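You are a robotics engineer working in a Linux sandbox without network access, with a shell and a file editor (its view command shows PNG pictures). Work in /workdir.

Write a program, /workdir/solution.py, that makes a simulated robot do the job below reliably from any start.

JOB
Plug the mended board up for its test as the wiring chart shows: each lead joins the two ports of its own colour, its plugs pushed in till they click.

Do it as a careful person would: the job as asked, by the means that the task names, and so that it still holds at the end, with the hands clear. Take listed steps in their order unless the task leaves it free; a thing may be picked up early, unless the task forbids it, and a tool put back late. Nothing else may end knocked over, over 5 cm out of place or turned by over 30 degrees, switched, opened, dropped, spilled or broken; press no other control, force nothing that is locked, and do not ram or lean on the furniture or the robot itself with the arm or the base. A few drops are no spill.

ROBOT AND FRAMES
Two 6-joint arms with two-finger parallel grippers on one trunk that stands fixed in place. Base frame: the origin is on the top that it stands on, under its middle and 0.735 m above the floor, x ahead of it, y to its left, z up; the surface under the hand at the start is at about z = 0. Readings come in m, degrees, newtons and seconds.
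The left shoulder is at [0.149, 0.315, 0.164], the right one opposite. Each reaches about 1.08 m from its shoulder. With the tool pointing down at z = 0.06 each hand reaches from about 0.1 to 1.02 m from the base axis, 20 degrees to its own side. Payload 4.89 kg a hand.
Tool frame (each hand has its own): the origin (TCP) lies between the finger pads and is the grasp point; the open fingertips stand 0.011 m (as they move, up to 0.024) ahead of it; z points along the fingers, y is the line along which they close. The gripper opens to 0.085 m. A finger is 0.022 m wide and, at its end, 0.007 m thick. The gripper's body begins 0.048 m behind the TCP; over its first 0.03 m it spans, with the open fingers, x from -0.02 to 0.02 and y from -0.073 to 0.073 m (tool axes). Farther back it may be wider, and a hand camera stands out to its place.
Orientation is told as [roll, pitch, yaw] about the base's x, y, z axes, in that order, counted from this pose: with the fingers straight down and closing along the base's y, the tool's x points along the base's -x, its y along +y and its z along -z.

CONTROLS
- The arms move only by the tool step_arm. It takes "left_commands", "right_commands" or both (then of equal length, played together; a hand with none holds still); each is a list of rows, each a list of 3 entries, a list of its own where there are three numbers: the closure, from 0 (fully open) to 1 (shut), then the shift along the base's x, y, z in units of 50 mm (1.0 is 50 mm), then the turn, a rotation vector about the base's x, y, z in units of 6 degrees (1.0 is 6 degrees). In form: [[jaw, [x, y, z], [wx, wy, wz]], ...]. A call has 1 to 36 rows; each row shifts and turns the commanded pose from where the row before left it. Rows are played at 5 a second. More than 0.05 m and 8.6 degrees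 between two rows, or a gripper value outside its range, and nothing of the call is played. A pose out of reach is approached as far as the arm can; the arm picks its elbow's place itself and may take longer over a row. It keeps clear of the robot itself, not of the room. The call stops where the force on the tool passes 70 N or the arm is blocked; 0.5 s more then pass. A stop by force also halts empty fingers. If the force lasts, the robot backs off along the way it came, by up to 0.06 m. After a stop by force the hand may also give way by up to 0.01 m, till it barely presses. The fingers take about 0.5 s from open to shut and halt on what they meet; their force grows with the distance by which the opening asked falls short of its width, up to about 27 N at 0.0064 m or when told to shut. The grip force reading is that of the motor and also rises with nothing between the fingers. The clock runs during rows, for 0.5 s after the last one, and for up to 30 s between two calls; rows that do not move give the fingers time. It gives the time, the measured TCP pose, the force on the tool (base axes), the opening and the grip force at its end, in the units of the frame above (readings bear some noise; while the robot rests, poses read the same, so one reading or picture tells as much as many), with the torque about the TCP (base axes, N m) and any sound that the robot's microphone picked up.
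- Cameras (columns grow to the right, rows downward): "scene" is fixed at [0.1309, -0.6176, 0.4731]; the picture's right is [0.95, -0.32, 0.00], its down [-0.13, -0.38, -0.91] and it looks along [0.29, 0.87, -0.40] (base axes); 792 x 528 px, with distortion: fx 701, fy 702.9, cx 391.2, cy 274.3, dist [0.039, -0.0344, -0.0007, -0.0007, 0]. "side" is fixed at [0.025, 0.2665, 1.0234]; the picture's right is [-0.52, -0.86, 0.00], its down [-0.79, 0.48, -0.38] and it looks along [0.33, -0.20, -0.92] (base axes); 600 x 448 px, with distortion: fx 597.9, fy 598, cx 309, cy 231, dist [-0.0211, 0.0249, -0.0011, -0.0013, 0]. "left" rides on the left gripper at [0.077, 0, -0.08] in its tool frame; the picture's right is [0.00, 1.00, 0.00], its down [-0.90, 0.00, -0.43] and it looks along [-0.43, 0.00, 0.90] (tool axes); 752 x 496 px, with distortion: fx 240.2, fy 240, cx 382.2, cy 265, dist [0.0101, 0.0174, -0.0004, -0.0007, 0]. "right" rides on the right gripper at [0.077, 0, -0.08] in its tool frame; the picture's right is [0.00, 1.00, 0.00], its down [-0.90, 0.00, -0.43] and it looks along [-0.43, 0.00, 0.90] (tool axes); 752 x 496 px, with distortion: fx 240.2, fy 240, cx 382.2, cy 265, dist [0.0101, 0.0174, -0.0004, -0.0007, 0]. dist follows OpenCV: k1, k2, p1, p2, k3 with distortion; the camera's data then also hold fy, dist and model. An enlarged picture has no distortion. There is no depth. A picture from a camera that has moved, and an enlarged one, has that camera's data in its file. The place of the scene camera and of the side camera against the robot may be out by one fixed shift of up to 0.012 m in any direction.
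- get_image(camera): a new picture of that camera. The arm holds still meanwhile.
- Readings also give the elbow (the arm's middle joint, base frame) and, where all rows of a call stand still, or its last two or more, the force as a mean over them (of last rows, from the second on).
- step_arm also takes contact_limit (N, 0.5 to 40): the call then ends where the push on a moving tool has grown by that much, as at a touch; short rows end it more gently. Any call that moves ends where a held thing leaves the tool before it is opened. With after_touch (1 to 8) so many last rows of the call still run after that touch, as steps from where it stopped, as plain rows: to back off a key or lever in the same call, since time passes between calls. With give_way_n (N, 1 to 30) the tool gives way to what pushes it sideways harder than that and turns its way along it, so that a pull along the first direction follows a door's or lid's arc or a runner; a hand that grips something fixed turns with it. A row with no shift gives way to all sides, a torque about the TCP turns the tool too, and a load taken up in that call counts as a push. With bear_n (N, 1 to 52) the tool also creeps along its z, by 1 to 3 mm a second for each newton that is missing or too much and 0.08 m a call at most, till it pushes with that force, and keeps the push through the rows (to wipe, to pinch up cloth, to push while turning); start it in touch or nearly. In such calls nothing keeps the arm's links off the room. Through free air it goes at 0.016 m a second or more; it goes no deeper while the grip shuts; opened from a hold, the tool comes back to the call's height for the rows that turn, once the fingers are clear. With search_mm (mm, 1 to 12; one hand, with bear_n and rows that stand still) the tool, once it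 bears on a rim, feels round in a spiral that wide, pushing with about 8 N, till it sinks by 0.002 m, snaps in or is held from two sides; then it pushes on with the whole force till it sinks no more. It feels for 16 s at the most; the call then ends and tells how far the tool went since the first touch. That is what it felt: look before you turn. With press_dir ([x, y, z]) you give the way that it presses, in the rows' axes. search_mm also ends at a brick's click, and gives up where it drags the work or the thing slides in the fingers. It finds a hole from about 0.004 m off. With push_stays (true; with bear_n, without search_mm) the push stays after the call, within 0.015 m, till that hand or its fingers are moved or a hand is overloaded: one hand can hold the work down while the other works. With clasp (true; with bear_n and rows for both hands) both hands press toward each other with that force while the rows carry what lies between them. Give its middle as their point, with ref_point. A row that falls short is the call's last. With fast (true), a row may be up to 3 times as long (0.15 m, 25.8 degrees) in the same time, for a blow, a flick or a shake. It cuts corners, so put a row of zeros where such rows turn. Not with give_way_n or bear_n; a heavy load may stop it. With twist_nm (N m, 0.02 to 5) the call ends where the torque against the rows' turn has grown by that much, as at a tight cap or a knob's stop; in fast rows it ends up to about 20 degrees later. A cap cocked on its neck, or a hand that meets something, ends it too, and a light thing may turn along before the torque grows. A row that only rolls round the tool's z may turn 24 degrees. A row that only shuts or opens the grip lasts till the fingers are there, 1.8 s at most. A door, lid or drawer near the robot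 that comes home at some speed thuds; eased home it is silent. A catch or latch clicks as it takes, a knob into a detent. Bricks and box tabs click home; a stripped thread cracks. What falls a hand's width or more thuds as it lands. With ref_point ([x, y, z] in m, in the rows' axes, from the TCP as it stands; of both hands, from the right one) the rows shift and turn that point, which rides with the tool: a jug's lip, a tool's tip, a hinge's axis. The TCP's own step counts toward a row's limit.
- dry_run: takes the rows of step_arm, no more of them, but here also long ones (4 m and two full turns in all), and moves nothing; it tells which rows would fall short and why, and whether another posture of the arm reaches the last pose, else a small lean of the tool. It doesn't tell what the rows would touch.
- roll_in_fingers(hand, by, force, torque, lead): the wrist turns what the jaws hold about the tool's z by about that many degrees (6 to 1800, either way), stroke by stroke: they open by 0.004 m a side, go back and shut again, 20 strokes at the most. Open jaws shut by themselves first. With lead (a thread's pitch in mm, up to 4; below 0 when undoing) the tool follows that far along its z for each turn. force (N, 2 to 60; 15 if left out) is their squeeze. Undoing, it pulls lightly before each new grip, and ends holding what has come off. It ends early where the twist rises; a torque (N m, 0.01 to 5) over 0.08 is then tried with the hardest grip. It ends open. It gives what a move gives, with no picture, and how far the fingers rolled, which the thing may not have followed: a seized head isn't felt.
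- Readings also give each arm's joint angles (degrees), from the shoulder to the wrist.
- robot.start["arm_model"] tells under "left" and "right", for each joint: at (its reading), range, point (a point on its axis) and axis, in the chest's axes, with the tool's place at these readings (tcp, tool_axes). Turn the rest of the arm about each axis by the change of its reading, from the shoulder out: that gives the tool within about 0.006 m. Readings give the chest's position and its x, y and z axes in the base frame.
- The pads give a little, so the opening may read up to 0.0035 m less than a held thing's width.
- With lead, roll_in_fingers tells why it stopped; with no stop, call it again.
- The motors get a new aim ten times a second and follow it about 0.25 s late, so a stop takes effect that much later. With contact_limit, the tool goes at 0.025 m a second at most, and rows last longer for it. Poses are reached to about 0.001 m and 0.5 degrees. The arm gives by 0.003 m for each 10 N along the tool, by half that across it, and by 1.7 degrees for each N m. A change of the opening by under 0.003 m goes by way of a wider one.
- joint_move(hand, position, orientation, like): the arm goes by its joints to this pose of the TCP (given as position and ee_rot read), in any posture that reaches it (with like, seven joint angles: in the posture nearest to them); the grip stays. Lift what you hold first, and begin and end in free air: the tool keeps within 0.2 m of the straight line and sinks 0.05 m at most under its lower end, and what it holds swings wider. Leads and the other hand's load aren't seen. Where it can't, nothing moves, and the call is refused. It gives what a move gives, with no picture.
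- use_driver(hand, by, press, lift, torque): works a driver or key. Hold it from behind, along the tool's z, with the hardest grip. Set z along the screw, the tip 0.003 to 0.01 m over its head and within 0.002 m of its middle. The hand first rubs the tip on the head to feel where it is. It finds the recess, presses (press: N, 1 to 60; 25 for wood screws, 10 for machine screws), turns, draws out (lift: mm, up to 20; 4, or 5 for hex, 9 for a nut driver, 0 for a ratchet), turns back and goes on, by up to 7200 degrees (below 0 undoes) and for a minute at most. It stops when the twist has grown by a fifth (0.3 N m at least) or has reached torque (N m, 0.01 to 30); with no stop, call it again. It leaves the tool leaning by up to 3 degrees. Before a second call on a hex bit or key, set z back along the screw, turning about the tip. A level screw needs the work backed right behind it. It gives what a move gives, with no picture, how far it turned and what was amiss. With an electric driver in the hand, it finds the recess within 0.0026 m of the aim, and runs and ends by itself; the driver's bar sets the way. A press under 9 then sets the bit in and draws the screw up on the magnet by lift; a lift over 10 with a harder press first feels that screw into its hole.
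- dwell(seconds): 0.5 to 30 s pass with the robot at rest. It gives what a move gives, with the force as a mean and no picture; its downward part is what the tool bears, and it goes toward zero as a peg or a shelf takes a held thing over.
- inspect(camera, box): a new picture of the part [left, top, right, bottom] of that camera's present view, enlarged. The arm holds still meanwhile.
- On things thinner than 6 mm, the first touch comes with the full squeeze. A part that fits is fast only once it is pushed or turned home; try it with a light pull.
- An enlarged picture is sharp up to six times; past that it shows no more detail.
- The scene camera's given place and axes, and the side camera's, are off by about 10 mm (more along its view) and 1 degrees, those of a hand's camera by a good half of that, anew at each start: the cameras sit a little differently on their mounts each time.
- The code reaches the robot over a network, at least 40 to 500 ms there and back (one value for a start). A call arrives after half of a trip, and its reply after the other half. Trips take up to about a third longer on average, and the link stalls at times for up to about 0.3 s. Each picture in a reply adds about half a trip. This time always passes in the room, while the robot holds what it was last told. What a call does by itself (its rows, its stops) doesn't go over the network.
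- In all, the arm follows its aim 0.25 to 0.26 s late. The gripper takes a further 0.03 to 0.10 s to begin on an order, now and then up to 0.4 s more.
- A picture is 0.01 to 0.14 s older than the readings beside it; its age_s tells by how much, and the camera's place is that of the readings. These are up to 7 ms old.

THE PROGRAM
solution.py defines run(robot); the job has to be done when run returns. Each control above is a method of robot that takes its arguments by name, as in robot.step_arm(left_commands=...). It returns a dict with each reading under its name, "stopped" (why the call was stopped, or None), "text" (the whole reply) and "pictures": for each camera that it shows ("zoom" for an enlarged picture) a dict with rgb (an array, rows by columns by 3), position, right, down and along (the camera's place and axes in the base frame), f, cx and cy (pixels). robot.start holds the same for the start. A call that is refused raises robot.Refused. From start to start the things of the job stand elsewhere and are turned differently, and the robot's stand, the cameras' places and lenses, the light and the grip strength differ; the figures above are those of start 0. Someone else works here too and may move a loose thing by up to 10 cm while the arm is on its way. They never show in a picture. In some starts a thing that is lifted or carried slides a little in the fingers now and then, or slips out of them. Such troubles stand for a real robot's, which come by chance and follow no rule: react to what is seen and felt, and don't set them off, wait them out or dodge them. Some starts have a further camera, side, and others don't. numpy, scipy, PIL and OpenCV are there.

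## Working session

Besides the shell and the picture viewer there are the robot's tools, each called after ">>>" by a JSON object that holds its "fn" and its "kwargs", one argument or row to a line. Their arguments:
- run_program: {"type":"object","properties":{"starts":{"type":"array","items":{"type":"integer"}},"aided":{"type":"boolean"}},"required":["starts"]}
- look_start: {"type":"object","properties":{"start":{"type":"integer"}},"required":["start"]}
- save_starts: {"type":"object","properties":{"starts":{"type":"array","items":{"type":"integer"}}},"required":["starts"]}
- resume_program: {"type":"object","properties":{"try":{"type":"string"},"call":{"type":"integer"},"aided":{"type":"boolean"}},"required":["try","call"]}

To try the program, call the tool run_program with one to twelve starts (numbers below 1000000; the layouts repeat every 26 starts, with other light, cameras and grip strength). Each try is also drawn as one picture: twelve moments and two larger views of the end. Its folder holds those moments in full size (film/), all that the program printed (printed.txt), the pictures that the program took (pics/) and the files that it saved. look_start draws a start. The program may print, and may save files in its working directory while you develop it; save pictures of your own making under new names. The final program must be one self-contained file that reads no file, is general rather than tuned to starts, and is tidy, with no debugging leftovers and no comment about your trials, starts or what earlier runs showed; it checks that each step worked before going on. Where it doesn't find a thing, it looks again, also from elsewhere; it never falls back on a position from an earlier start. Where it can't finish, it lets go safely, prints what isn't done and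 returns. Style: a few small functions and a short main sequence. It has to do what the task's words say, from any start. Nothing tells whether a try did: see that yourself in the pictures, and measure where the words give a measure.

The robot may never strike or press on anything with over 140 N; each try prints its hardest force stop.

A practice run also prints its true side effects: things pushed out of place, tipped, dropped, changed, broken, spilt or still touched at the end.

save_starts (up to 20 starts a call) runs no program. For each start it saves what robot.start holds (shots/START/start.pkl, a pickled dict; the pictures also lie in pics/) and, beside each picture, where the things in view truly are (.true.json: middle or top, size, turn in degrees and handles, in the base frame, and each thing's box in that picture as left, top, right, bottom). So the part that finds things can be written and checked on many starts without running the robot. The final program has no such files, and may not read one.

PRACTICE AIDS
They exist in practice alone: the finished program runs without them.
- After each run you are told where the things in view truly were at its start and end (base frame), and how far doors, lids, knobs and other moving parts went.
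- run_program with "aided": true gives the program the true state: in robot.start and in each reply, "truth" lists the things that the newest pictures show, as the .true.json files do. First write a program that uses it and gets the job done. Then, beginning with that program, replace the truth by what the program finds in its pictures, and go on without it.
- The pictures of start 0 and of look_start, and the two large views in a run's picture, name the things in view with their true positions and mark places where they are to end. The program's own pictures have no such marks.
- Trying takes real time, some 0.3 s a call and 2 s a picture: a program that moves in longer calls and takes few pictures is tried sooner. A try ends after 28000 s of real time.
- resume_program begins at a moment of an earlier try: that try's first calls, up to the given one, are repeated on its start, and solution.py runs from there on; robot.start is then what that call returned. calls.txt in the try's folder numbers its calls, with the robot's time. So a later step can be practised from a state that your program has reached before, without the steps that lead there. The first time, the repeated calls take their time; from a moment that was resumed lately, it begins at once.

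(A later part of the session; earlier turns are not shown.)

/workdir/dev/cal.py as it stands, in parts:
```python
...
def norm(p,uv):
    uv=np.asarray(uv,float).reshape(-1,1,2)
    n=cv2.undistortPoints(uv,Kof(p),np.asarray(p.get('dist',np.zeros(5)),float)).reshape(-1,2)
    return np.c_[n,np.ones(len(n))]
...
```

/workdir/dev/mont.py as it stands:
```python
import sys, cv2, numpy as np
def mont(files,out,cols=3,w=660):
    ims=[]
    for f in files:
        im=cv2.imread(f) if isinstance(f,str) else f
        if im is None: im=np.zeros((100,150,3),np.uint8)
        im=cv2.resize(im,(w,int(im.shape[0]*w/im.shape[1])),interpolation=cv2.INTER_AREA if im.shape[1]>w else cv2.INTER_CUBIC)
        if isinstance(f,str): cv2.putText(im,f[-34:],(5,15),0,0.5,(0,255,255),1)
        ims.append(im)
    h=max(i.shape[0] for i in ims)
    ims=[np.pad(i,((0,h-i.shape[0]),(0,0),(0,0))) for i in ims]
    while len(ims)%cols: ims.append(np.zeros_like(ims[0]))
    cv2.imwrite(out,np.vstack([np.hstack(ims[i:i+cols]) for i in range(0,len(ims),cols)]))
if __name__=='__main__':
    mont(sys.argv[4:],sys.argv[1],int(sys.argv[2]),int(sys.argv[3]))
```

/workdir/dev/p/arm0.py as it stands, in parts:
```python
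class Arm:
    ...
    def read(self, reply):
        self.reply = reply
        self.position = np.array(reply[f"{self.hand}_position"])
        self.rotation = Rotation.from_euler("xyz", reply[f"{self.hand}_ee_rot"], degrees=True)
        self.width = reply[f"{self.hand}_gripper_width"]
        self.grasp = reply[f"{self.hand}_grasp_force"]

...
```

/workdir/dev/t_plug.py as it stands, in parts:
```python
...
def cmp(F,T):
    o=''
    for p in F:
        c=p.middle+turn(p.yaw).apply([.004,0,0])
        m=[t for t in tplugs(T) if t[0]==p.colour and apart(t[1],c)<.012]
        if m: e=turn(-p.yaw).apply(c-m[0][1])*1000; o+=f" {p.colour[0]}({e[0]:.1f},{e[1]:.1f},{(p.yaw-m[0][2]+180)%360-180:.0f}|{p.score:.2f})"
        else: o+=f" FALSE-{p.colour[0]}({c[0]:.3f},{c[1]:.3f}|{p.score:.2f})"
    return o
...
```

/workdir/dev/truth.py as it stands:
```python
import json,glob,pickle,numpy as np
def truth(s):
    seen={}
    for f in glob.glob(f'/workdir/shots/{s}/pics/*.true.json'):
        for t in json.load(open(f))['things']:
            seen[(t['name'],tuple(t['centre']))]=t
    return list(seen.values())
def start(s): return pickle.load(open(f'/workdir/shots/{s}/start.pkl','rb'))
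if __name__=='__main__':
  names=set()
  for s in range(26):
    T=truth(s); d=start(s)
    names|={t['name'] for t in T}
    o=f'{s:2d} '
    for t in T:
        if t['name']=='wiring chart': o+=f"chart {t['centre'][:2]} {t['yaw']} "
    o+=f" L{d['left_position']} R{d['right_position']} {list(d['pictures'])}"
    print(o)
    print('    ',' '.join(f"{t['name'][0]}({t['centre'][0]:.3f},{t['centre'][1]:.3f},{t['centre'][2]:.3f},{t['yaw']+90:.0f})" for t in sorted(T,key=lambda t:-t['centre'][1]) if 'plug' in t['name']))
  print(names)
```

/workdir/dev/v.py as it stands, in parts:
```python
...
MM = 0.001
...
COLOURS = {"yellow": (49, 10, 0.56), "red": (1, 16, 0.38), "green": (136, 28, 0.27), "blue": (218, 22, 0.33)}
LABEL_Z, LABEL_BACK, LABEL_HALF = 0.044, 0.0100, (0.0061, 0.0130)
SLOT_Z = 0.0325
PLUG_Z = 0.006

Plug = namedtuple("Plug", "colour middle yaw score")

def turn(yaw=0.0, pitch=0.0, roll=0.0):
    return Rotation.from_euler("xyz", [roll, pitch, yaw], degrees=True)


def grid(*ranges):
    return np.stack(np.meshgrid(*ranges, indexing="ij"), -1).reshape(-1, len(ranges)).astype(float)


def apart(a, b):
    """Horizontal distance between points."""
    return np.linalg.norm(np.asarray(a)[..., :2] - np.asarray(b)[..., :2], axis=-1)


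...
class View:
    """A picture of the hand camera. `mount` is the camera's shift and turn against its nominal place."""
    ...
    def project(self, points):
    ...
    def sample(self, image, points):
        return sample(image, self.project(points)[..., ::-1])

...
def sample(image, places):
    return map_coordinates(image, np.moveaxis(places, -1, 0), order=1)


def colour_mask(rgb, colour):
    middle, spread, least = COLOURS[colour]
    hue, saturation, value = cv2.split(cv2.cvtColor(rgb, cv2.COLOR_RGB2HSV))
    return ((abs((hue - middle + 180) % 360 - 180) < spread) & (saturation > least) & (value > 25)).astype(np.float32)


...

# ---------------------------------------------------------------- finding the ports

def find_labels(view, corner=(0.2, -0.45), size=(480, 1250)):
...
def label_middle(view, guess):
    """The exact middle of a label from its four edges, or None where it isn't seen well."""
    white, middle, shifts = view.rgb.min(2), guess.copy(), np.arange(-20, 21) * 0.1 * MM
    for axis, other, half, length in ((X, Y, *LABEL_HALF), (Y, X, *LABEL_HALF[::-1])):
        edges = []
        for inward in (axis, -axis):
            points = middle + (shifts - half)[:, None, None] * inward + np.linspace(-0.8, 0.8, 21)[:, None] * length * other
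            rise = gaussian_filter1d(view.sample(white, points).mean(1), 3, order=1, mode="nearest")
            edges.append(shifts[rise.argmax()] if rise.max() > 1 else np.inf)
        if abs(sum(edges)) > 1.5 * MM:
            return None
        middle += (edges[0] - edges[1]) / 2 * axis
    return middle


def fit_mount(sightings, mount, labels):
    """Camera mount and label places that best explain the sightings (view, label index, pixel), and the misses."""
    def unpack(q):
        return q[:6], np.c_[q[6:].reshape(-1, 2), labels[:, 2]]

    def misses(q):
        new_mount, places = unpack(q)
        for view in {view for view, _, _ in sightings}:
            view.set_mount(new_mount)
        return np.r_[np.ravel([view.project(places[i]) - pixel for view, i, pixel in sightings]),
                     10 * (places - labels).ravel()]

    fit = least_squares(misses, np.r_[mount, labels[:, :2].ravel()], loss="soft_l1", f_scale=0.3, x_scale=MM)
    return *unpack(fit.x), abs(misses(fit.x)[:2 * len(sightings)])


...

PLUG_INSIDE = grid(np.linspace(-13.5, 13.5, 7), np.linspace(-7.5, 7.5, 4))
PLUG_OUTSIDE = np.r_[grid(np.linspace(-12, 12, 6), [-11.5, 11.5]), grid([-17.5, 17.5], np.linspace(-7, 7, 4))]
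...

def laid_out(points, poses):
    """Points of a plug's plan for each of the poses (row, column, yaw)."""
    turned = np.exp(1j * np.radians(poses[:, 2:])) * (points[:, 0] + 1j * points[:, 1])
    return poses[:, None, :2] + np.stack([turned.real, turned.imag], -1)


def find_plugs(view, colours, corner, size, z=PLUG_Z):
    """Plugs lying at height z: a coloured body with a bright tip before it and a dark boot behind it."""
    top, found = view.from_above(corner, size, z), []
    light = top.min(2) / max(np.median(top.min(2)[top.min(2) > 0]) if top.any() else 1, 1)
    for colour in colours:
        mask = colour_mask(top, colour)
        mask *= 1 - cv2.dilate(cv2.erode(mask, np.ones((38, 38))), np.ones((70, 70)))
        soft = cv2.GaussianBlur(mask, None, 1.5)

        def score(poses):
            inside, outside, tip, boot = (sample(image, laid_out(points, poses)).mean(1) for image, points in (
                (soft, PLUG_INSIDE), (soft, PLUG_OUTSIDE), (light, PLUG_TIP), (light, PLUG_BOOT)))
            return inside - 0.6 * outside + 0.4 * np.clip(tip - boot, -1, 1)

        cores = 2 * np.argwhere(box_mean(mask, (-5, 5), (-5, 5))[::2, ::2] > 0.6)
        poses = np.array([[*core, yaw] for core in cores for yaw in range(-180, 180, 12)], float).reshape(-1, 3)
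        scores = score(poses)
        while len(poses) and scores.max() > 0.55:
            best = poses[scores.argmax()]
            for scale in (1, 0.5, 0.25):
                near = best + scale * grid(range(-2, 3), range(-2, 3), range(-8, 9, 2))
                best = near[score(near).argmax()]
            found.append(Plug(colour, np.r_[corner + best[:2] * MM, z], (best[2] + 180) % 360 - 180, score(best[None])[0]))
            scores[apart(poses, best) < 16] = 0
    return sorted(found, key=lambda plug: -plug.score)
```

View /workdir/dev/m1.png

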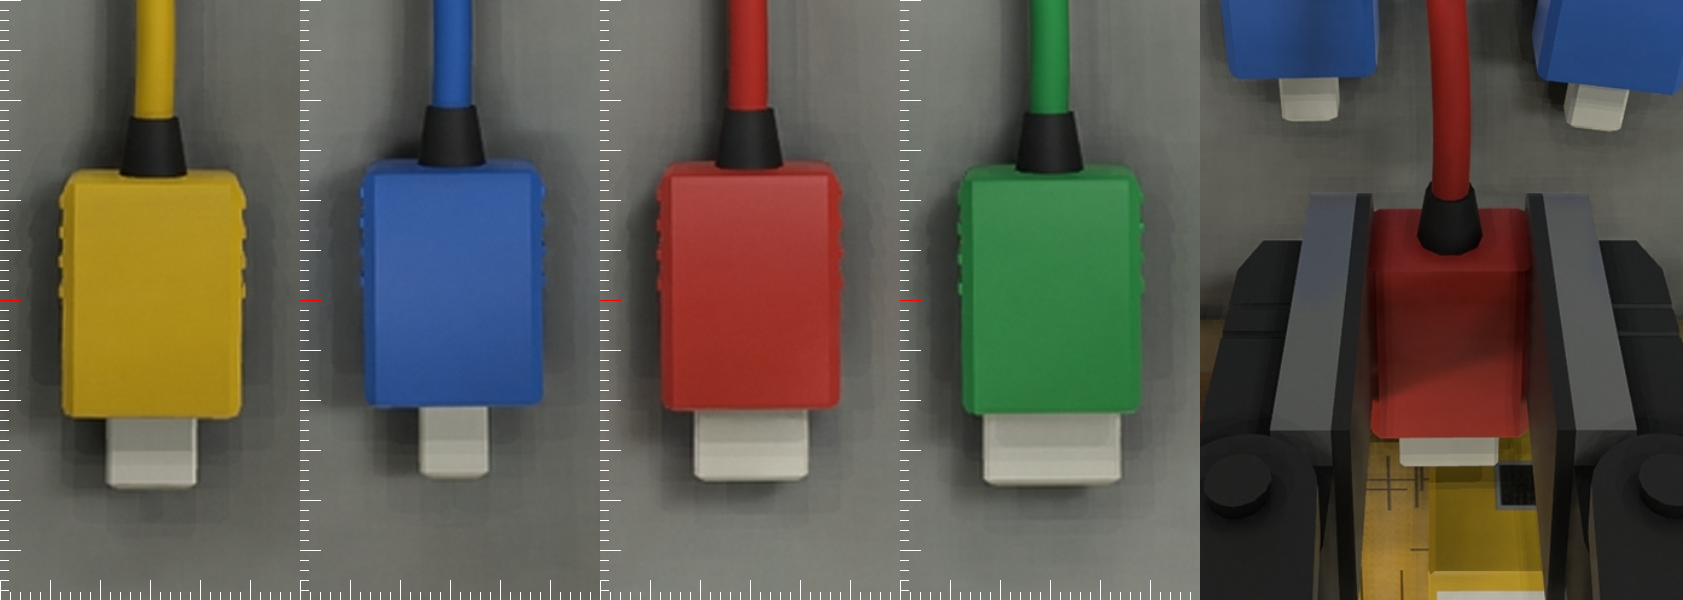

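```bash
cd /workdir; python3 - <<'E'
s=open('dev/p/a_vision.py').read()
a=s.index("PLUG_INSIDE ="); b=s.index("def laid_out")
s=s[:a]+'''# A plug's plan in mm, along it (toward the tip) and across it, from its middle.
PLUG_INSIDE = grid(np.linspace(-11, 9.5, 6), np.linspace(-7.5, 7.5, 4))
PLUG_OUTSIDE = np.r_[grid(np.linspace(-10.5, 9, 6), [-11, 11]), grid([-14.5, 13], np.linspace(-7, 7, 4))]
PLUG_TIP, PLUG_BOOT = grid([13.5, 15, 16.5], [-2, 0, 2]), grid([-17.5, -16.5, -15.5], [-1, 0, 1])
PLUG_CABLE = grid([-26, -24, -22], [-1, 0, 1])


'''+s[b:]
s=s.replace('''            inside, outside, tip, boot = (sample(image, laid_out(points, poses)).mean(1) for image, points in (
                (soft, PLUG_INSIDE), (soft, PLUG_OUTSIDE), (light, PLUG_TIP), (light, PLUG_BOOT)))
            return inside - 0.6 * outside + 0.4 * np.clip(tip - boot, -1, 1)
''','''            inside, outside, cable, tip, boot = (sample(image, laid_out(points, poses)).mean(1) for image, points in (
                (soft, PLUG_INSIDE), (soft, PLUG_OUTSIDE), (soft, PLUG_CABLE), (light, PLUG_TIP), (light, PLUG_BOOT)))
            return inside - 0.6 * outside + 0.15 * cable + 0.4 * np.clip(tip - boot, -1, 1)
''').replace("scores.max() > 0.55","scores.max() > 0.7")
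s+='''

def held_pose(view, colour, position, rotation):
    """Middle (tool axes, from the TCP), nose-down pitch and match of a plug between the fingers; 1 is a full match."""
    half_tip = TIP_WIDTH[colour] / 2 / MM
    body = [((-12.3, v, -5.7), Z) for v in (-6.5, 6.5)] + [((-12.5, 0, 3.3), Z), ((-19, 0, 2), -X)]
    body += [((10.8, v, 5.8), -X) for v in (-2, 2)] + [((9, 9 * side, 4.5), -side * Y) for side in (-1, 1)]
    tip = [((18.8, v, 1.9), -X) for v in (-2, 2)] + [((17.5, half_tip * side, 2), -side * Y) for side in (-1, 1)]
    tint, light = colour_mask(view.rgb, colour) * np.ptp(view.rgb, axis=2), view.rgb.min(2)
    images = [image / max(np.percentile(image[100:400, 270:480], 97), 20) for image in (tint, light)]

    def match(poses, blur):
        axes, total = Rotation.from_rotvec(np.radians(poses[:, 3:]) * Y).as_matrix(), 0
        for image, edges in zip(soft, (body, tip)):
            for sign in (1, -1):
                points = np.einsum("nij,kj->nki", axes, [point + sign * blur * inward for point, inward in edges])
                points = (points + poses[:, None, :3]) * MM @ rotation.as_matrix().T + position
                total += sign * np.minimum(view.sample(image, points), 0.7).sum(1)
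        return total / 0.7 / len(body + tip)

    sight = rotation.inv().apply(position - view.origin) + [0.006, 0, -0.02]
    sight *= [1, 0, 1] / np.linalg.norm(sight)
    steps = np.array([[*np.cross(sight, Y), 0], [*sight, 0], [0, 0, 0, 1], [0, 1, 0, 0]])
    best = np.array([6, 0, -20, 0])
    for blur, offsets in ((1, grid(range(-12, 13), range(-12, 13, 4), range(-48, 49, 3), [0])),
                          (0.4, grid(np.arange(-1, 1.1, 0.25), range(-8, 9, 2), range(-6, 7), [-0.4, 0, 0.4])),
                          (0.2, grid(np.arange(-0.3, 0.31, 0.1), np.arange(-3, 3.1, 0.5), np.arange(-2, 2.1, 0.5), [-0.2, 0, 0.2]))):
        soft = [cv2.GaussianBlur(image, None, blur * 0.7 * MM * view.picture["f"] / 0.14) for image in images]
        poses = best + offsets @ steps
        scores = match(poses, blur)
        best = poses[scores.argmax()]
    return best[:3] * MM, best[3], match(best[None], 0.7)[0]
'''
s=s.replace("PLUG_Z = 0.006\n",'PLUG_Z = 0.006\nTIP_WIDTH = {"yellow": 0.0092, "red": 0.0115, "green": 0.0140, "blue": 0.0070}\n')
open('dev/p/a_vision.py','w').write(s)
s=open('dev/t_plug.py').read().replace("c=p.middle+turn(p.yaw).apply([.004,0,0])","c=p.middle")
open('dev/t_plug.py','w').write(s)
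E
cp dev/p/a_vision.py dev/v.py
cat > dev/t_held.py <<'E'
import sys,pickle,time; sys.path[:0]=['dev']
from t_plug import *
M=pickle.load(open('dev/mounts.pkl','rb')); M['runs/013_start1']=M['runs/011_start1']; E=[]
for d in sys.argv[1:]:
    S=pickle.load(open(d+'/shots.pkl','rb')); o=d[-7:]; m=M[d]
    for s in S:
        if s['tag']=='close':
            g=s['tcp']+s['rot']@[-.05,0,0]; F=find_plugs(View(s,m),COLOURS,g[:2]-.07,(140,140)); F=[p for p in F if apart(p.middle,g)<.02]
            print(o); o=cmp(F,s['truth'])+' :: '
        if s['tag']=='held':
            P=[t for t in s['truth'] if t['name'].endswith('plug')]
            t=min(P,key=lambda t:np.linalg.norm(t['centre']-s['tcp']))
            q=(t['centre']-s['tcp'])@s['rot']; R=Rotation.from_matrix(s['rot']); tp=R.as_euler('xyz',degrees=True)[1]
            t0=time.time(); c,pitch,sc=held_pose(View(s,m),t['name'][:-5],s['tcp'],R)
            pt=(90-t['tilt'])*(1 if t['yaw']<0 else -1)-tp
            e=(c-q)*1000; E.append([*e,pitch-pt]); o+=f" ({e[0]:.1f},{e[1]:.1f},{e[2]:.1f},p{pitch:.1f}/{pt:.0f}|{sc:.2f})"
    print(o)
print(np.mean(E,0).round(2),np.std(E,0).round(2),time.time()-t0)
E
python3 dev/t_held.py runs/011* runs/013*
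```

```text
_start1
 y(1.4,0.7,-1|1.32) ::  (0.9,0.4,-0.2,p-0.5/-0|0.64) (0.9,0.7,-0.7,p1.0/-0|0.62) (1.0,0.1,-1.1,p0.0/0|0.75) (1.0,0.7,-0.7,p0.5/0|0.64)
 b(0.7,-0.0,-0|1.32) ::  (0.2,1.0,0.1,p1.0/-0|0.60) (0.7,1.1,-0.5,p-1.5/-0|0.74) (1.3,0.7,-2.1,p-4.5/0|0.70) (1.3,-0.4,-0.4,p-1.5/0|0.54)
 r(0.9,0.8,0|1.33) ::  (6.0,0.6,-6.5,p-7.5/0|0.43) (5.0,0.1,-5.9,p-4.5/0|0.54) (0.9,0.8,-1.2,p-2.5/0|0.78) (5.4,0.5,-5.3,p-4.5/-0|0.54)
_start2
 y(2.2,-0.1,0|1.26) ::  (-1.1,-0.2,1.0,p1.0/-1|0.62) (0.6,-0.2,-0.5,p0.5/-1|0.63) (2.0,-0.0,-2.5,p-5.0/-1|0.71) (0.1,-0.1,0.5,p1.0/-1|0.63)
 b(0.6,0.4,1|1.31) ::  (0.7,0.4,-1.3,p-1.0/-1|0.61) (2.1,-0.3,-2.3,p-4.0/-1|0.84) (1.4,-0.4,-0.9,p-1.5/-1|0.63) (1.9,-0.2,-1.5,p-4.0/-1|0.82)
 r(1.3,0.1,2|1.29) ::  (-0.1,-0.1,1.2,p0.5/-0|0.60) (-0.3,0.1,0.5,p1.0/-0|0.69) (0.6,0.1,-1.4,p-3.0/0|0.74) (2.0,0.1,-1.5,p-4.0/-0|0.65)
 g(1.7,-0.2,0|1.31) ::  (0.8,0.8,-0.4,p-0.5/-1|0.56) (0.5,0.4,0.1,p0.5/-1|0.55) (0.9,0.5,-1.0,p-3.5/-1|0.80) (0.4,0.1,0.6,p1.0/-1|0.55)
_start3
 y(-0.4,-0.1,0|1.33) ::  (-1.5,-0.2,0.5,p1.0/0|0.57) (-0.1,-0.2,-0.2,p0.0/0|0.71) (-1.1,0.1,0.1,p1.0/1|0.75) (-0.0,0.3,-1.3,p-6.5/-3|0.71)
 b(-0.4,-0.5,-0|1.32) ::  (0.3,-0.1,-1.6,p-4.0/0|0.68) (-0.5,-0.2,0.0,p1.0/0|0.67) (-0.0,-0.5,-1.7,p-4.0/-0|0.74) (-0.5,0.4,-0.3,p1.0/0|0.68)
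 r(0.6,0.1,-0|1.27) ::  (-0.6,0.3,0.1,p0.5/0|0.58) (-1.5,-0.6,0.4,p1.0/-0|0.62) (-0.8,-0.4,-0.3,p-3.0/0|0.66) (-1.6,-0.5,0.2,p1.0/-0|0.62)
 g(-0.1,-0.4,-0|1.33) ::  (0.1,0.2,-1.1,p-3.0/0|0.64) (-0.6,-0.1,0.1,p0.5/0|0.63) (-0.2,-0.4,-1.1,p-2.5/-0|0.81) (-0.1,0.4,-0.4,p1.0/-0|0.66)
_start4
 y(0.5,-0.6,-0|1.32) ::  (0.8,-0.3,-1.1,p-4.0/-0|0.66) (0.0,0.3,-0.9,p0.5/-0|0.63) (1.1,-0.7,-1.6,p-3.5/-0|0.86) (-0.1,-0.8,-0.8,p0.5/0|0.63)
 b(0.7,0.1,-1|1.33) ::  (1.1,-0.0,-1.7,p-4.0/0|0.65) (0.2,-0.2,-0.4,p1.0/0|0.73) (0.7,-0.2,-1.4,p-3.5/0|0.81) (0.1,-0.1,-1.0,p1.0/-0|0.72)
 r(1.0,0.1,0|1.32) ::  (0.8,0.1,-0.4,p0.5/1|0.60) (0.3,0.5,-0.1,p1.0/1|0.72) (1.1,0.1,-1.0,p-2.5/0|0.80) (1.1,0.4,-1.1,p0.5/1|0.76)
 g(0.3,-0.2,-2|1.32) ::  (-0.2,-0.5,-0.4,p2.5/2|0.62) (0.3,-0.9,-0.4,p3.0/2|0.60) (1.1,-0.6,-1.0,p-1.5/2|0.84) (-0.2,-0.3,-0.8,p2.5/2|0.61)
_start1 (-2.6,-0.5,12.6,p-40.0/1|0.42) (-3.0,0.0,13.5,p-43.0/1|0.43) (-1.5,0.2,11.1,p-42.0/3|0.42) (-1.4,0.4,10.7,p-42.0/3|0.42) (-1.1,0.1,10.3,p-41.5/3|0.42) (-1.4,0.4,11.6,p-41.5/2|0.42) (-0.5,0.2,11.4,p-43.5/4|0.43) (-3.7,0.0,15.6,p-52.0/3|0.39) (-0.4,0.5,10.1,p-31.5/4|0.41) (0.7,-0.0,8.9,p-40.0/3|0.38) (-3.3,0.1,15.0,p-23.5/3|0.40)
[ 0.26  0.05  1.07 -7.49] [ 1.61  0.42  4.86 15.48] 0.34926891326904297
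```

```bash
cd /workdir; cat > dev/t_edge.py <<'E'
import sys,pickle,time; sys.path[:0]=['dev']
from t_plug import *
M=pickle.load(open('dev/mounts.pkl','rb')); rows=[]; ims=[]
for d in sys.argv[1:]:
    S=pickle.load(open(d+'/shots.pkl','rb')); m=M[d]; H=[s for s in S if s['tag']=='held']
    for k in range(0,len(H),4):
        Q=[]
        for s in H[k:k+4]:
            t=min([t for t in s['truth'] if t['name'].endswith('plug')],key=lambda t:np.linalg.norm(t['centre']-s['tcp'])); Q.append((t['centre']-s['tcp'])@s['rot'])
        q=np.mean(Q,0); q[1]=0; col=t['name'][:-5]
        for j,s in enumerate(H[k:k+3]):
            v=View(s,m); R=Rotation.from_matrix(s['rot']); ht=TIP_WIDTH[col]/2/MM
            tint,light=colour_mask(v.rgb,col)*np.ptp(v.rgb,axis=2),v.rgb.min(2)
            Ed=[(tint,(-12.3,6,-5.7),Z),(tint,(-12.3,-6,-5.7),Z),(tint,(-12.5,0,3.3),Z),(tint,(-19,0,2),-X),(tint,(10.8,0,5.8),-X),(tint,(9,9,4.5),-Y),(tint,(9,-9,4.5),Y),(light,(18.8,0,1.9),-X),(light,(17.5,ht,2),-Y),(light,(17.5,-ht,2),Y)]
            sh=np.arange(-20,21)*.1; r=[]
            for im,p,n in Ed:
                pr=v.sample(cv2.GaussianBlur(im,None,1.5),R.apply(q+(np.array(p)+sh[:,None]*n)*MM)+s['tcp']); r.append(sh[np.gradient(pr).argmax()])
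            rows.append(r+[list(COLOURS).index(col)])
            if j==2 or (j==0 and col=='red'):
                im=np.hstack([v.rgb[110:420,290:470,::-1],np.repeat(tint[110:420,290:470,None],3,2)*2]).clip(0,255).astype(np.uint8)
                for _,p,n in Ed: cv2.circle(im,tuple((v.project(R.apply(q+np.array(p)*MM)+s['tcp'])-[290,110]).round().astype(int)),1,(255,0,255),-1)
                ims.append(im)
rows=np.array(rows); print(np.median(rows,0)); print((np.percentile(rows,84,axis=0)-np.percentile(rows,16,axis=0))/2)
rel=rows[:,:10].copy()
for c in range(4): r=rows[rows[:,-1]==c]; print(c,np.median(r[:,5]+r[:,6]),np.median(r[:,8]+r[:,9]),(r[:,5]+r[:,6]).std().round(2),(r[:,8]+r[:,9]).std().round(2))
from mont import mont
mont(ims[:10],'dev/m1.png',5,360)
E
python3 dev/t_edge.py runs/011*
```

```text
[-0.1  0.1 -0.4 -0.1  0.3  0.1  0.  -0.5  0.   0.   1. ]
[0.9   0.948 0.8   0.55  0.648 0.598 0.496 0.696 0.55  0.598 1.5  ]
0 -0.09999999999999999 0.0 0.15 0.13
1 0.10000000000000006 -0.15000000000000002 0.15 0.17
2 0.2 0.0 0.18 0.65
3 0.25 0.0 0.14 0.23
```

View /workdir/dev/m1.png

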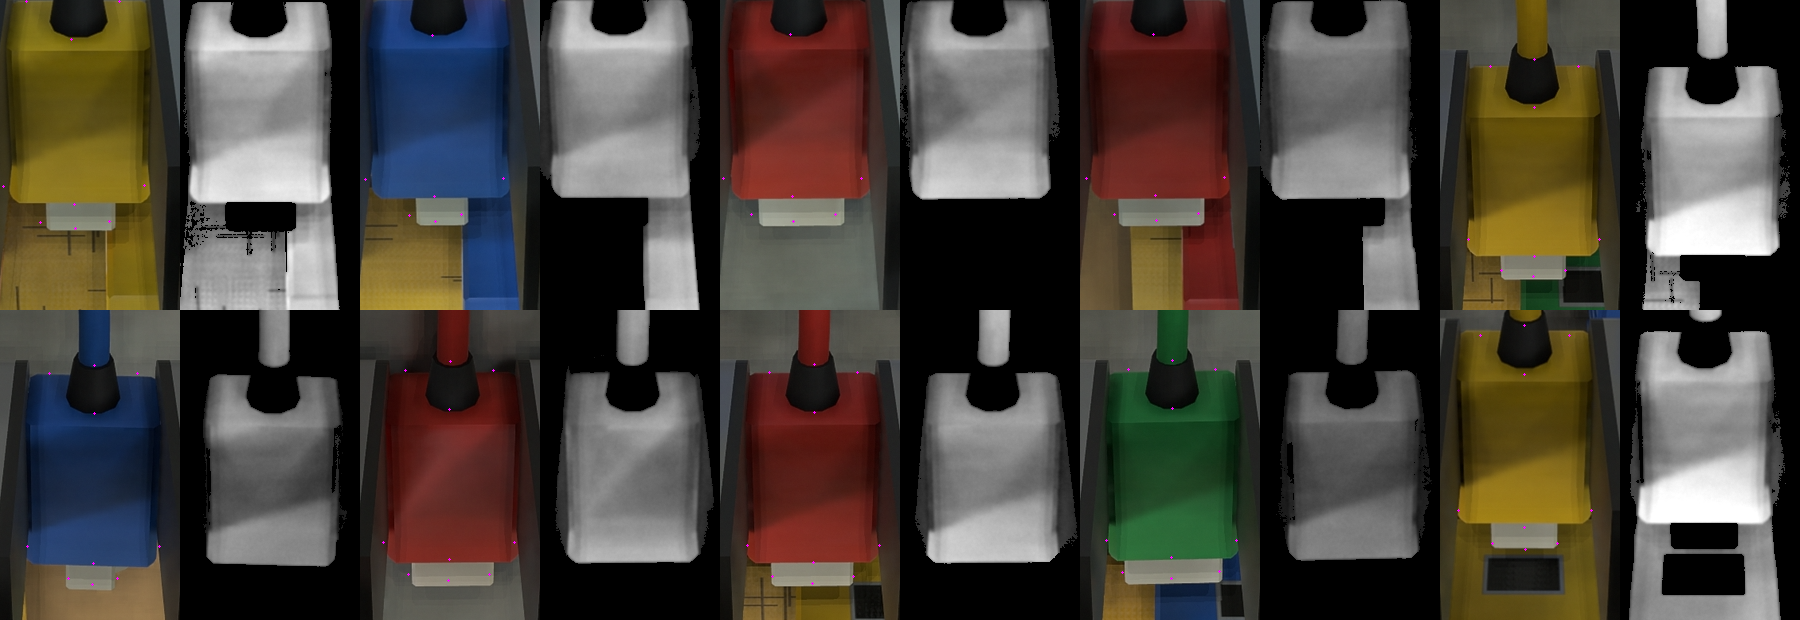

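```bash
cd /workdir; python3 - <<'E'
s=open('dev/p/a_vision.py').read()
a=s.index("def held_pose")
s=s[:a]+'''def held_pose(view, colour, position, rotation):
    """Middle (tool axes, from the TCP) and nose-down pitch of the plug between the fingers; None if it isn't made out."""
    tint, light = (cv2.GaussianBlur(image / max(np.percentile(image[100:400, 270:480], 97), 20), None, 2)
                   for image in (colour_mask(view.rgb, colour) * np.ptp(view.rgb, axis=2), view.rgb.min(2)))
    edges = [(tint, (-19.1, 0, 2), -X), (tint, (-12.5, 0, 2.9), Z), (tint, (10.5, 0, 5.8), -X), (light, (19.3, 0, 1.9), -X)]
    for side in (-1, 1):
        edges += [(tint, (-12.3, 6 * side, -5.7), Z), (tint, (9, 8.95 * side, 4.5), -side * Y),
                  (light, (17.5, TIP_WIDTH[colour] / 2 * side, 2), -side * Y)]

    def placed(poses, point):
        """A point of the plug (mm) in the base frame, for poses (x, y, z in mm, pitch) against the tool."""
        pitch = Rotation.from_rotvec(poses[..., 3:] * Y, degrees=True)
        return position + rotation.apply(poses[..., :3] + pitch.apply(point)) * MM

    sight = rotation.inv().apply(position - view.origin) + USUAL_HOLD
    sight /= np.linalg.norm(sight)
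    poses = np.r_[USUAL_HOLD / MM, 0] + grid(np.arange(-13, 13, 0.7), range(-12, 13, 4), range(-45, 46, 3)) @ [
        [*np.cross(sight, Y), 0], [sight[0], 0, sight[2], 0], [0, 0, 0, 1]]
    match = sum(side * np.minimum(view.sample(image, placed(poses, point + side * 1.2 * inward)), 0.6)
                for image, point, inward in edges for side in (1, -1))
    pose = poses[match.argmax()]
    for reach in (2.0 * MM, 1.2 * MM):
        seen = []
        for image, point, inward in edges:
            at, way = placed(pose, point), rotation.apply(inward)
            shift, rise = steepest_rise(view, image, at[None], way, reach)
            if rise > 0.01:
                seen.append((point, 0 if inward[1] else 1, view.project(at + shift * way)))
        fit = least_squares(lambda q: [(view.project(placed(q, point)) - pixel)[axis] for point, axis, pixel in seen]
                            + list((q - np.r_[USUAL_HOLD / MM, 0]) * [0.2, 0.2, 0.2, 0.05]), pose, loss="soft_l1")
        pose = fit.x
    return pose[:3] * MM, pose[3], np.sum(abs(fit.fun[:len(seen)]) < 3)
'''
s=s.replace('TIP_WIDTH = {"yellow": 0.0092, "red": 0.0115, "green": 0.0140, "blue": 0.0070}','TIP_WIDTH = {"yellow": 9.2, "red": 11.6, "green": 14.0, "blue": 7.0}\nUSUAL_HOLD = np.array([0.005, 0, -0.020])')
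s=s.replace('''# ---------------------------------------------------------------- finding the ports
''','''def steepest_rise(view, image, points, way, reach):
    """How far along `way` from the points the image rises most steeply, and its rise there per 0.1 mm."""
    shifts = np.arange(-reach, reach + 1e-9, 0.1 * MM)
    rise = gaussian_filter1d(view.sample(image, points + shifts[:, None, None] * way).mean(1), 3, order=1, mode="nearest")
    return shifts[rise.argmax()], rise.max()


# ---------------------------------------------------------------- finding the ports
''')
a=s.index("    white, middle, shifts ="); b=s.index("def fit_mount")
s=s[:a]+'''    white, middle = view.rgb.min(2), guess.copy()
    for axis, other, half, length in ((X, Y, *LABEL_HALF), (Y, X, *LABEL_HALF[::-1])):
        line = middle + np.linspace(-0.8, 0.8, 21)[:, None] * length * other
        (near, rise), (far, fall) = (steepest_rise(view, white, line - half * way, way, 2 * MM) for way in (axis, -axis))
        if min(rise, fall) < 1 or abs(near + far) > 1.5 * MM:
            return None
        middle += (near - far) / 2 * axis
    return middle


'''+s[b:]
open('dev/p/a_vision.py','w').write(s)
E
cp dev/p/a_vision.py dev/v.py; sed -i 's/|{sc:.2f})/|{sc})/' dev/t_held.py; python3 dev/t_held.py runs/011*
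```

```text
_start1
 y(1.4,0.7,-1|1.32) ::  (0.5,0.7,0.6,p0.8/-0|10) (0.6,0.9,-0.2,p0.6/-0|10) (0.7,0.2,-0.6,p0.1/0|10) (0.7,0.8,-0.4,p0.2/0|10)
 b(0.7,-0.0,-0|1.32) ::  (-0.4,1.4,0.9,p1.2/-0|10) (-0.2,1.4,0.9,p0.8/-0|10) (0.0,1.0,-0.2,p0.7/0|10) (0.7,1.1,0.7,p0.9/0|10)
 r(0.9,0.8,0|1.33) ::  (-0.2,1.3,0.9,p1.1/0|10) (-0.0,0.7,0.2,p1.2/0|10) (-0.1,0.9,0.3,p1.0/0|10) (0.4,1.1,0.7,p1.1/-0|10)
_start2
 y(2.2,-0.1,0|1.26) ::  (-0.9,-0.1,1.0,p0.2/-1|10) (0.4,-0.1,-0.1,p-0.2/-1|7) (-0.0,-0.4,0.0,p-0.1/-1|10) (0.4,-0.1,0.3,p0.2/-1|7)
 b(0.6,0.4,1|1.31) ::  (0.2,0.3,-0.7,p-0.7/-1|10) (1.0,-0.3,-0.9,p-0.7/-1|10) (1.0,-0.6,-0.4,p-1.0/-1|10) (1.1,-0.3,-0.5,p-0.8/-1|10)
 r(1.3,0.1,2|1.29) ::  (-0.0,-0.0,1.2,p0.5/-0|10) (-0.7,0.2,1.1,p0.8/-0|10) (-0.6,0.2,0.2,p0.8/0|10) (0.2,0.1,0.9,p0.7/-0|10)
 g(1.7,-0.2,0|1.31) ::  (-0.2,0.8,0.8,p-0.1/-1|10) (0.8,0.4,-0.1,p-0.2/-1|8) (-0.5,0.5,0.8,p0.3/-1|10) (1.1,0.1,-0.1,p-0.2/-1|8)
_start3
 y(-0.4,-0.1,0|1.33) ::  (-1.6,-0.2,0.8,p1.2/0|10) (-0.5,-0.1,0.6,p0.8/0|10) (-1.1,0.1,0.3,p1.1/1|10) (-0.7,0.4,-0.3,p-3.0/-3|10)
 b(-0.4,-0.5,-0|1.32) ::  (-0.8,-0.1,0.1,p0.5/0|10) (-0.3,-0.2,-0.0,p-0.4/0|9) (-1.1,-0.3,-0.1,p0.2/-0|10) (-0.7,0.3,-0.0,p0.5/0|9)
 r(0.6,0.1,-0|1.27) ::  (-1.0,0.2,0.5,p0.7/0|10) (-1.5,-0.7,0.4,p0.8/-0|8) (-0.9,-0.5,0.3,p0.8/0|10) (-1.5,-0.5,0.2,p0.9/-0|8)
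 g(-0.1,-0.4,-0|1.33) ::  (-1.5,0.3,1.0,p0.6/0|10) (-1.1,-0.1,0.7,p0.4/0|10) (-1.1,-0.4,0.2,p0.7/-0|10) (-0.3,0.4,0.1,p0.4/-0|10)
_start4
 y(0.5,-0.6,-0|1.32) ::  (-0.2,-0.2,0.3,p0.3/-0|10) (-0.0,0.4,-0.8,p0.0/-0|10) (0.1,-0.5,-0.3,p-0.1/-0|10) (-0.1,-0.6,-0.8,p-0.1/0|10)
 b(0.7,0.1,-1|1.33) ::  (0.4,-0.1,-0.4,p0.5/0|10) (0.2,-0.2,-0.4,p0.9/0|10) (-0.3,-0.2,0.1,p0.6/0|10) (0.0,-0.1,-0.9,p0.6/-0|10)
 r(1.0,0.1,0|1.32) ::  (-0.1,0.3,0.8,p1.4/1|10) (-0.1,0.5,0.4,p1.2/1|10) (-0.2,0.1,0.8,p1.4/0|10) (0.3,0.5,-0.1,p1.1/1|10)
 g(0.3,-0.2,-2|1.32) ::  (-0.8,-0.4,0.4,p2.5/2|10) (0.3,-0.7,-0.3,p2.4/2|10) (-0.1,-0.5,0.7,p2.5/2|10) (-0.2,-0.3,-0.7,p2.1/2|10)
[-0.18  0.14  0.18  0.62] [0.68 0.54 0.55 0.39] 0.22265124320983887
```

```bash
cd /workdir; python3 - <<'E'
import sys; sys.path[:0]=['dev']
from truth import *
d=start(3); m=d['arm_model']['left']; print(type(m), m.keys() if isinstance(m,dict) else len(m)); print(str(m)[:1500])
E
grep -h -A1 -m1 "MV" runs/012_start{19,24}/log.txt | cut -c1-250; sed -n 4,12p runs/011_start2/printed.txt | cut -c1-220
```

```text
<class 'dict'> dict_keys(['at', 'range', 'point', 'axis', 'slides', 'tcp', 'tool_axes'])
{'at': [-37.19, -13.18, 0.0, 114.77, 101.59, 89.99, -37.2], 'range': [[-170.0, 170.0], [-95.0, 112.0], [0.0, 0.0], [2.0, 164.0], [-66.0, 273.0], [-170.0, 170.0], [-175.0, 175.0]], 'point': [[0.06, 0.42, 0.0], [0.1434, 0.3101, 0.0], [0.1434, 0.3101, 0.0], [-0.013, 0.3558, 0.4138], [0.2929, 0.588, 0.3351], [0.3697, 0.4868, 0.3351], [0.4494, 0.5472, 0.2351]], 'axis': [[0.0, 0.0, -1.0], [-0.6044, 0.7967, 0.0], [0.0, 0.0, 0.0], [-0.6044, 0.7967, 0.0], [0.6044, -0.7967, 0.0], [0.7967, 0.6044, 0.0001], [-0.0001, 0.0, 1.0]], 'slides': [False, False, False, False, False, False, False], 'tcp': [0.4494, 0.5472, 0.0931], 'tool_axes': [[-1.0, 0.0001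, -0.0001], [0.0001, 1.0, 0.0], [0.0001, 0.0, -1.0]]}
MV 3.2 [ 0.35 -0.4   0.35] [ 1.7  0.1 -1.2] [ 0.3 -0.1  0. ] 0.0852 True [-0.7, -0.2, 0.4] []
MV 7.6 [0.36 0.2  0.25] [-4.4  1.9 -2.3] [-0.1  0.1  0. ] 0.0852 True [0.0, -0.4, -0.1] []
--
MV 3.2 [ 0.35 -0.4   0.35] [-1.2  1.5  0. ] [0.2 0.  0. ] 0.0852 True [0.6, 0.0, -1.2] []
MV 7.2 [0.36 0.2  0.25] [ 0.6 -0.1 -1.3] [0. 0. 0.] 0.0852 True [0.3, 0.3, 0.5] []
MV 10.6 [0.4094 0.252  0.1479] [ 0.8  0.4 -0.3] [-0.1 -0.2  0.1] 0.0848 True [0.2, 0.9, 1.1] []
MV 13.2 [0.4495 0.2185 0.154 ] [ 0.4  0.1 -0.6] [ 0.1 -0.1  0. ] 0.0848 True [0.2, 0.3, -0.4] []
MV 15.9 [0.451  0.1555 0.1437] [ 0.5  0.2 -1.7] [ 0.   0.1 -0.2] 0.0848 True [0.1, -0.6, -0.4] []
MV 18.1 [0.4883 0.252  0.1457] [0.2 1.  0. ] [-0.2  0.  -0.2] 0.0848 True [0.0, 0.5, 0.7] []
MV 20.1 [0.451  0.3485 0.1437] [ 0.1 -1.1  1. ] [-0.  -0.3 -0.1] 0.0848 True [-0.7, -0.8, 0.8] []
MV 22.2 [0.451 0.402 0.154] [ 0.8 -0.3 -0.4] [-0.1 -0.1 -0.2] 0.0848 True [-0.4, 0.6, 0.4] []
MV 25.1 [0.451 0.102 0.154] [-0.7  0.7 -1.6] [-0.1  0.  -0.2] 0.0848 True [-0.4, -0.1, 0.1] []
MV 27.4 [0.33 0.17 0.27] [ 0.2  1.  -0.5] [-0.2 -0.2 -0.1] 0.0 True [0.5, 0.1, 0.5] []
MV 29.9 [0.3794 0.0012 0.1   ] [ 2.1  3.  -0.5] [-0.1  0.1 -0.1] 0.0342 True [-0.4, 0.1, 0.7] []
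```

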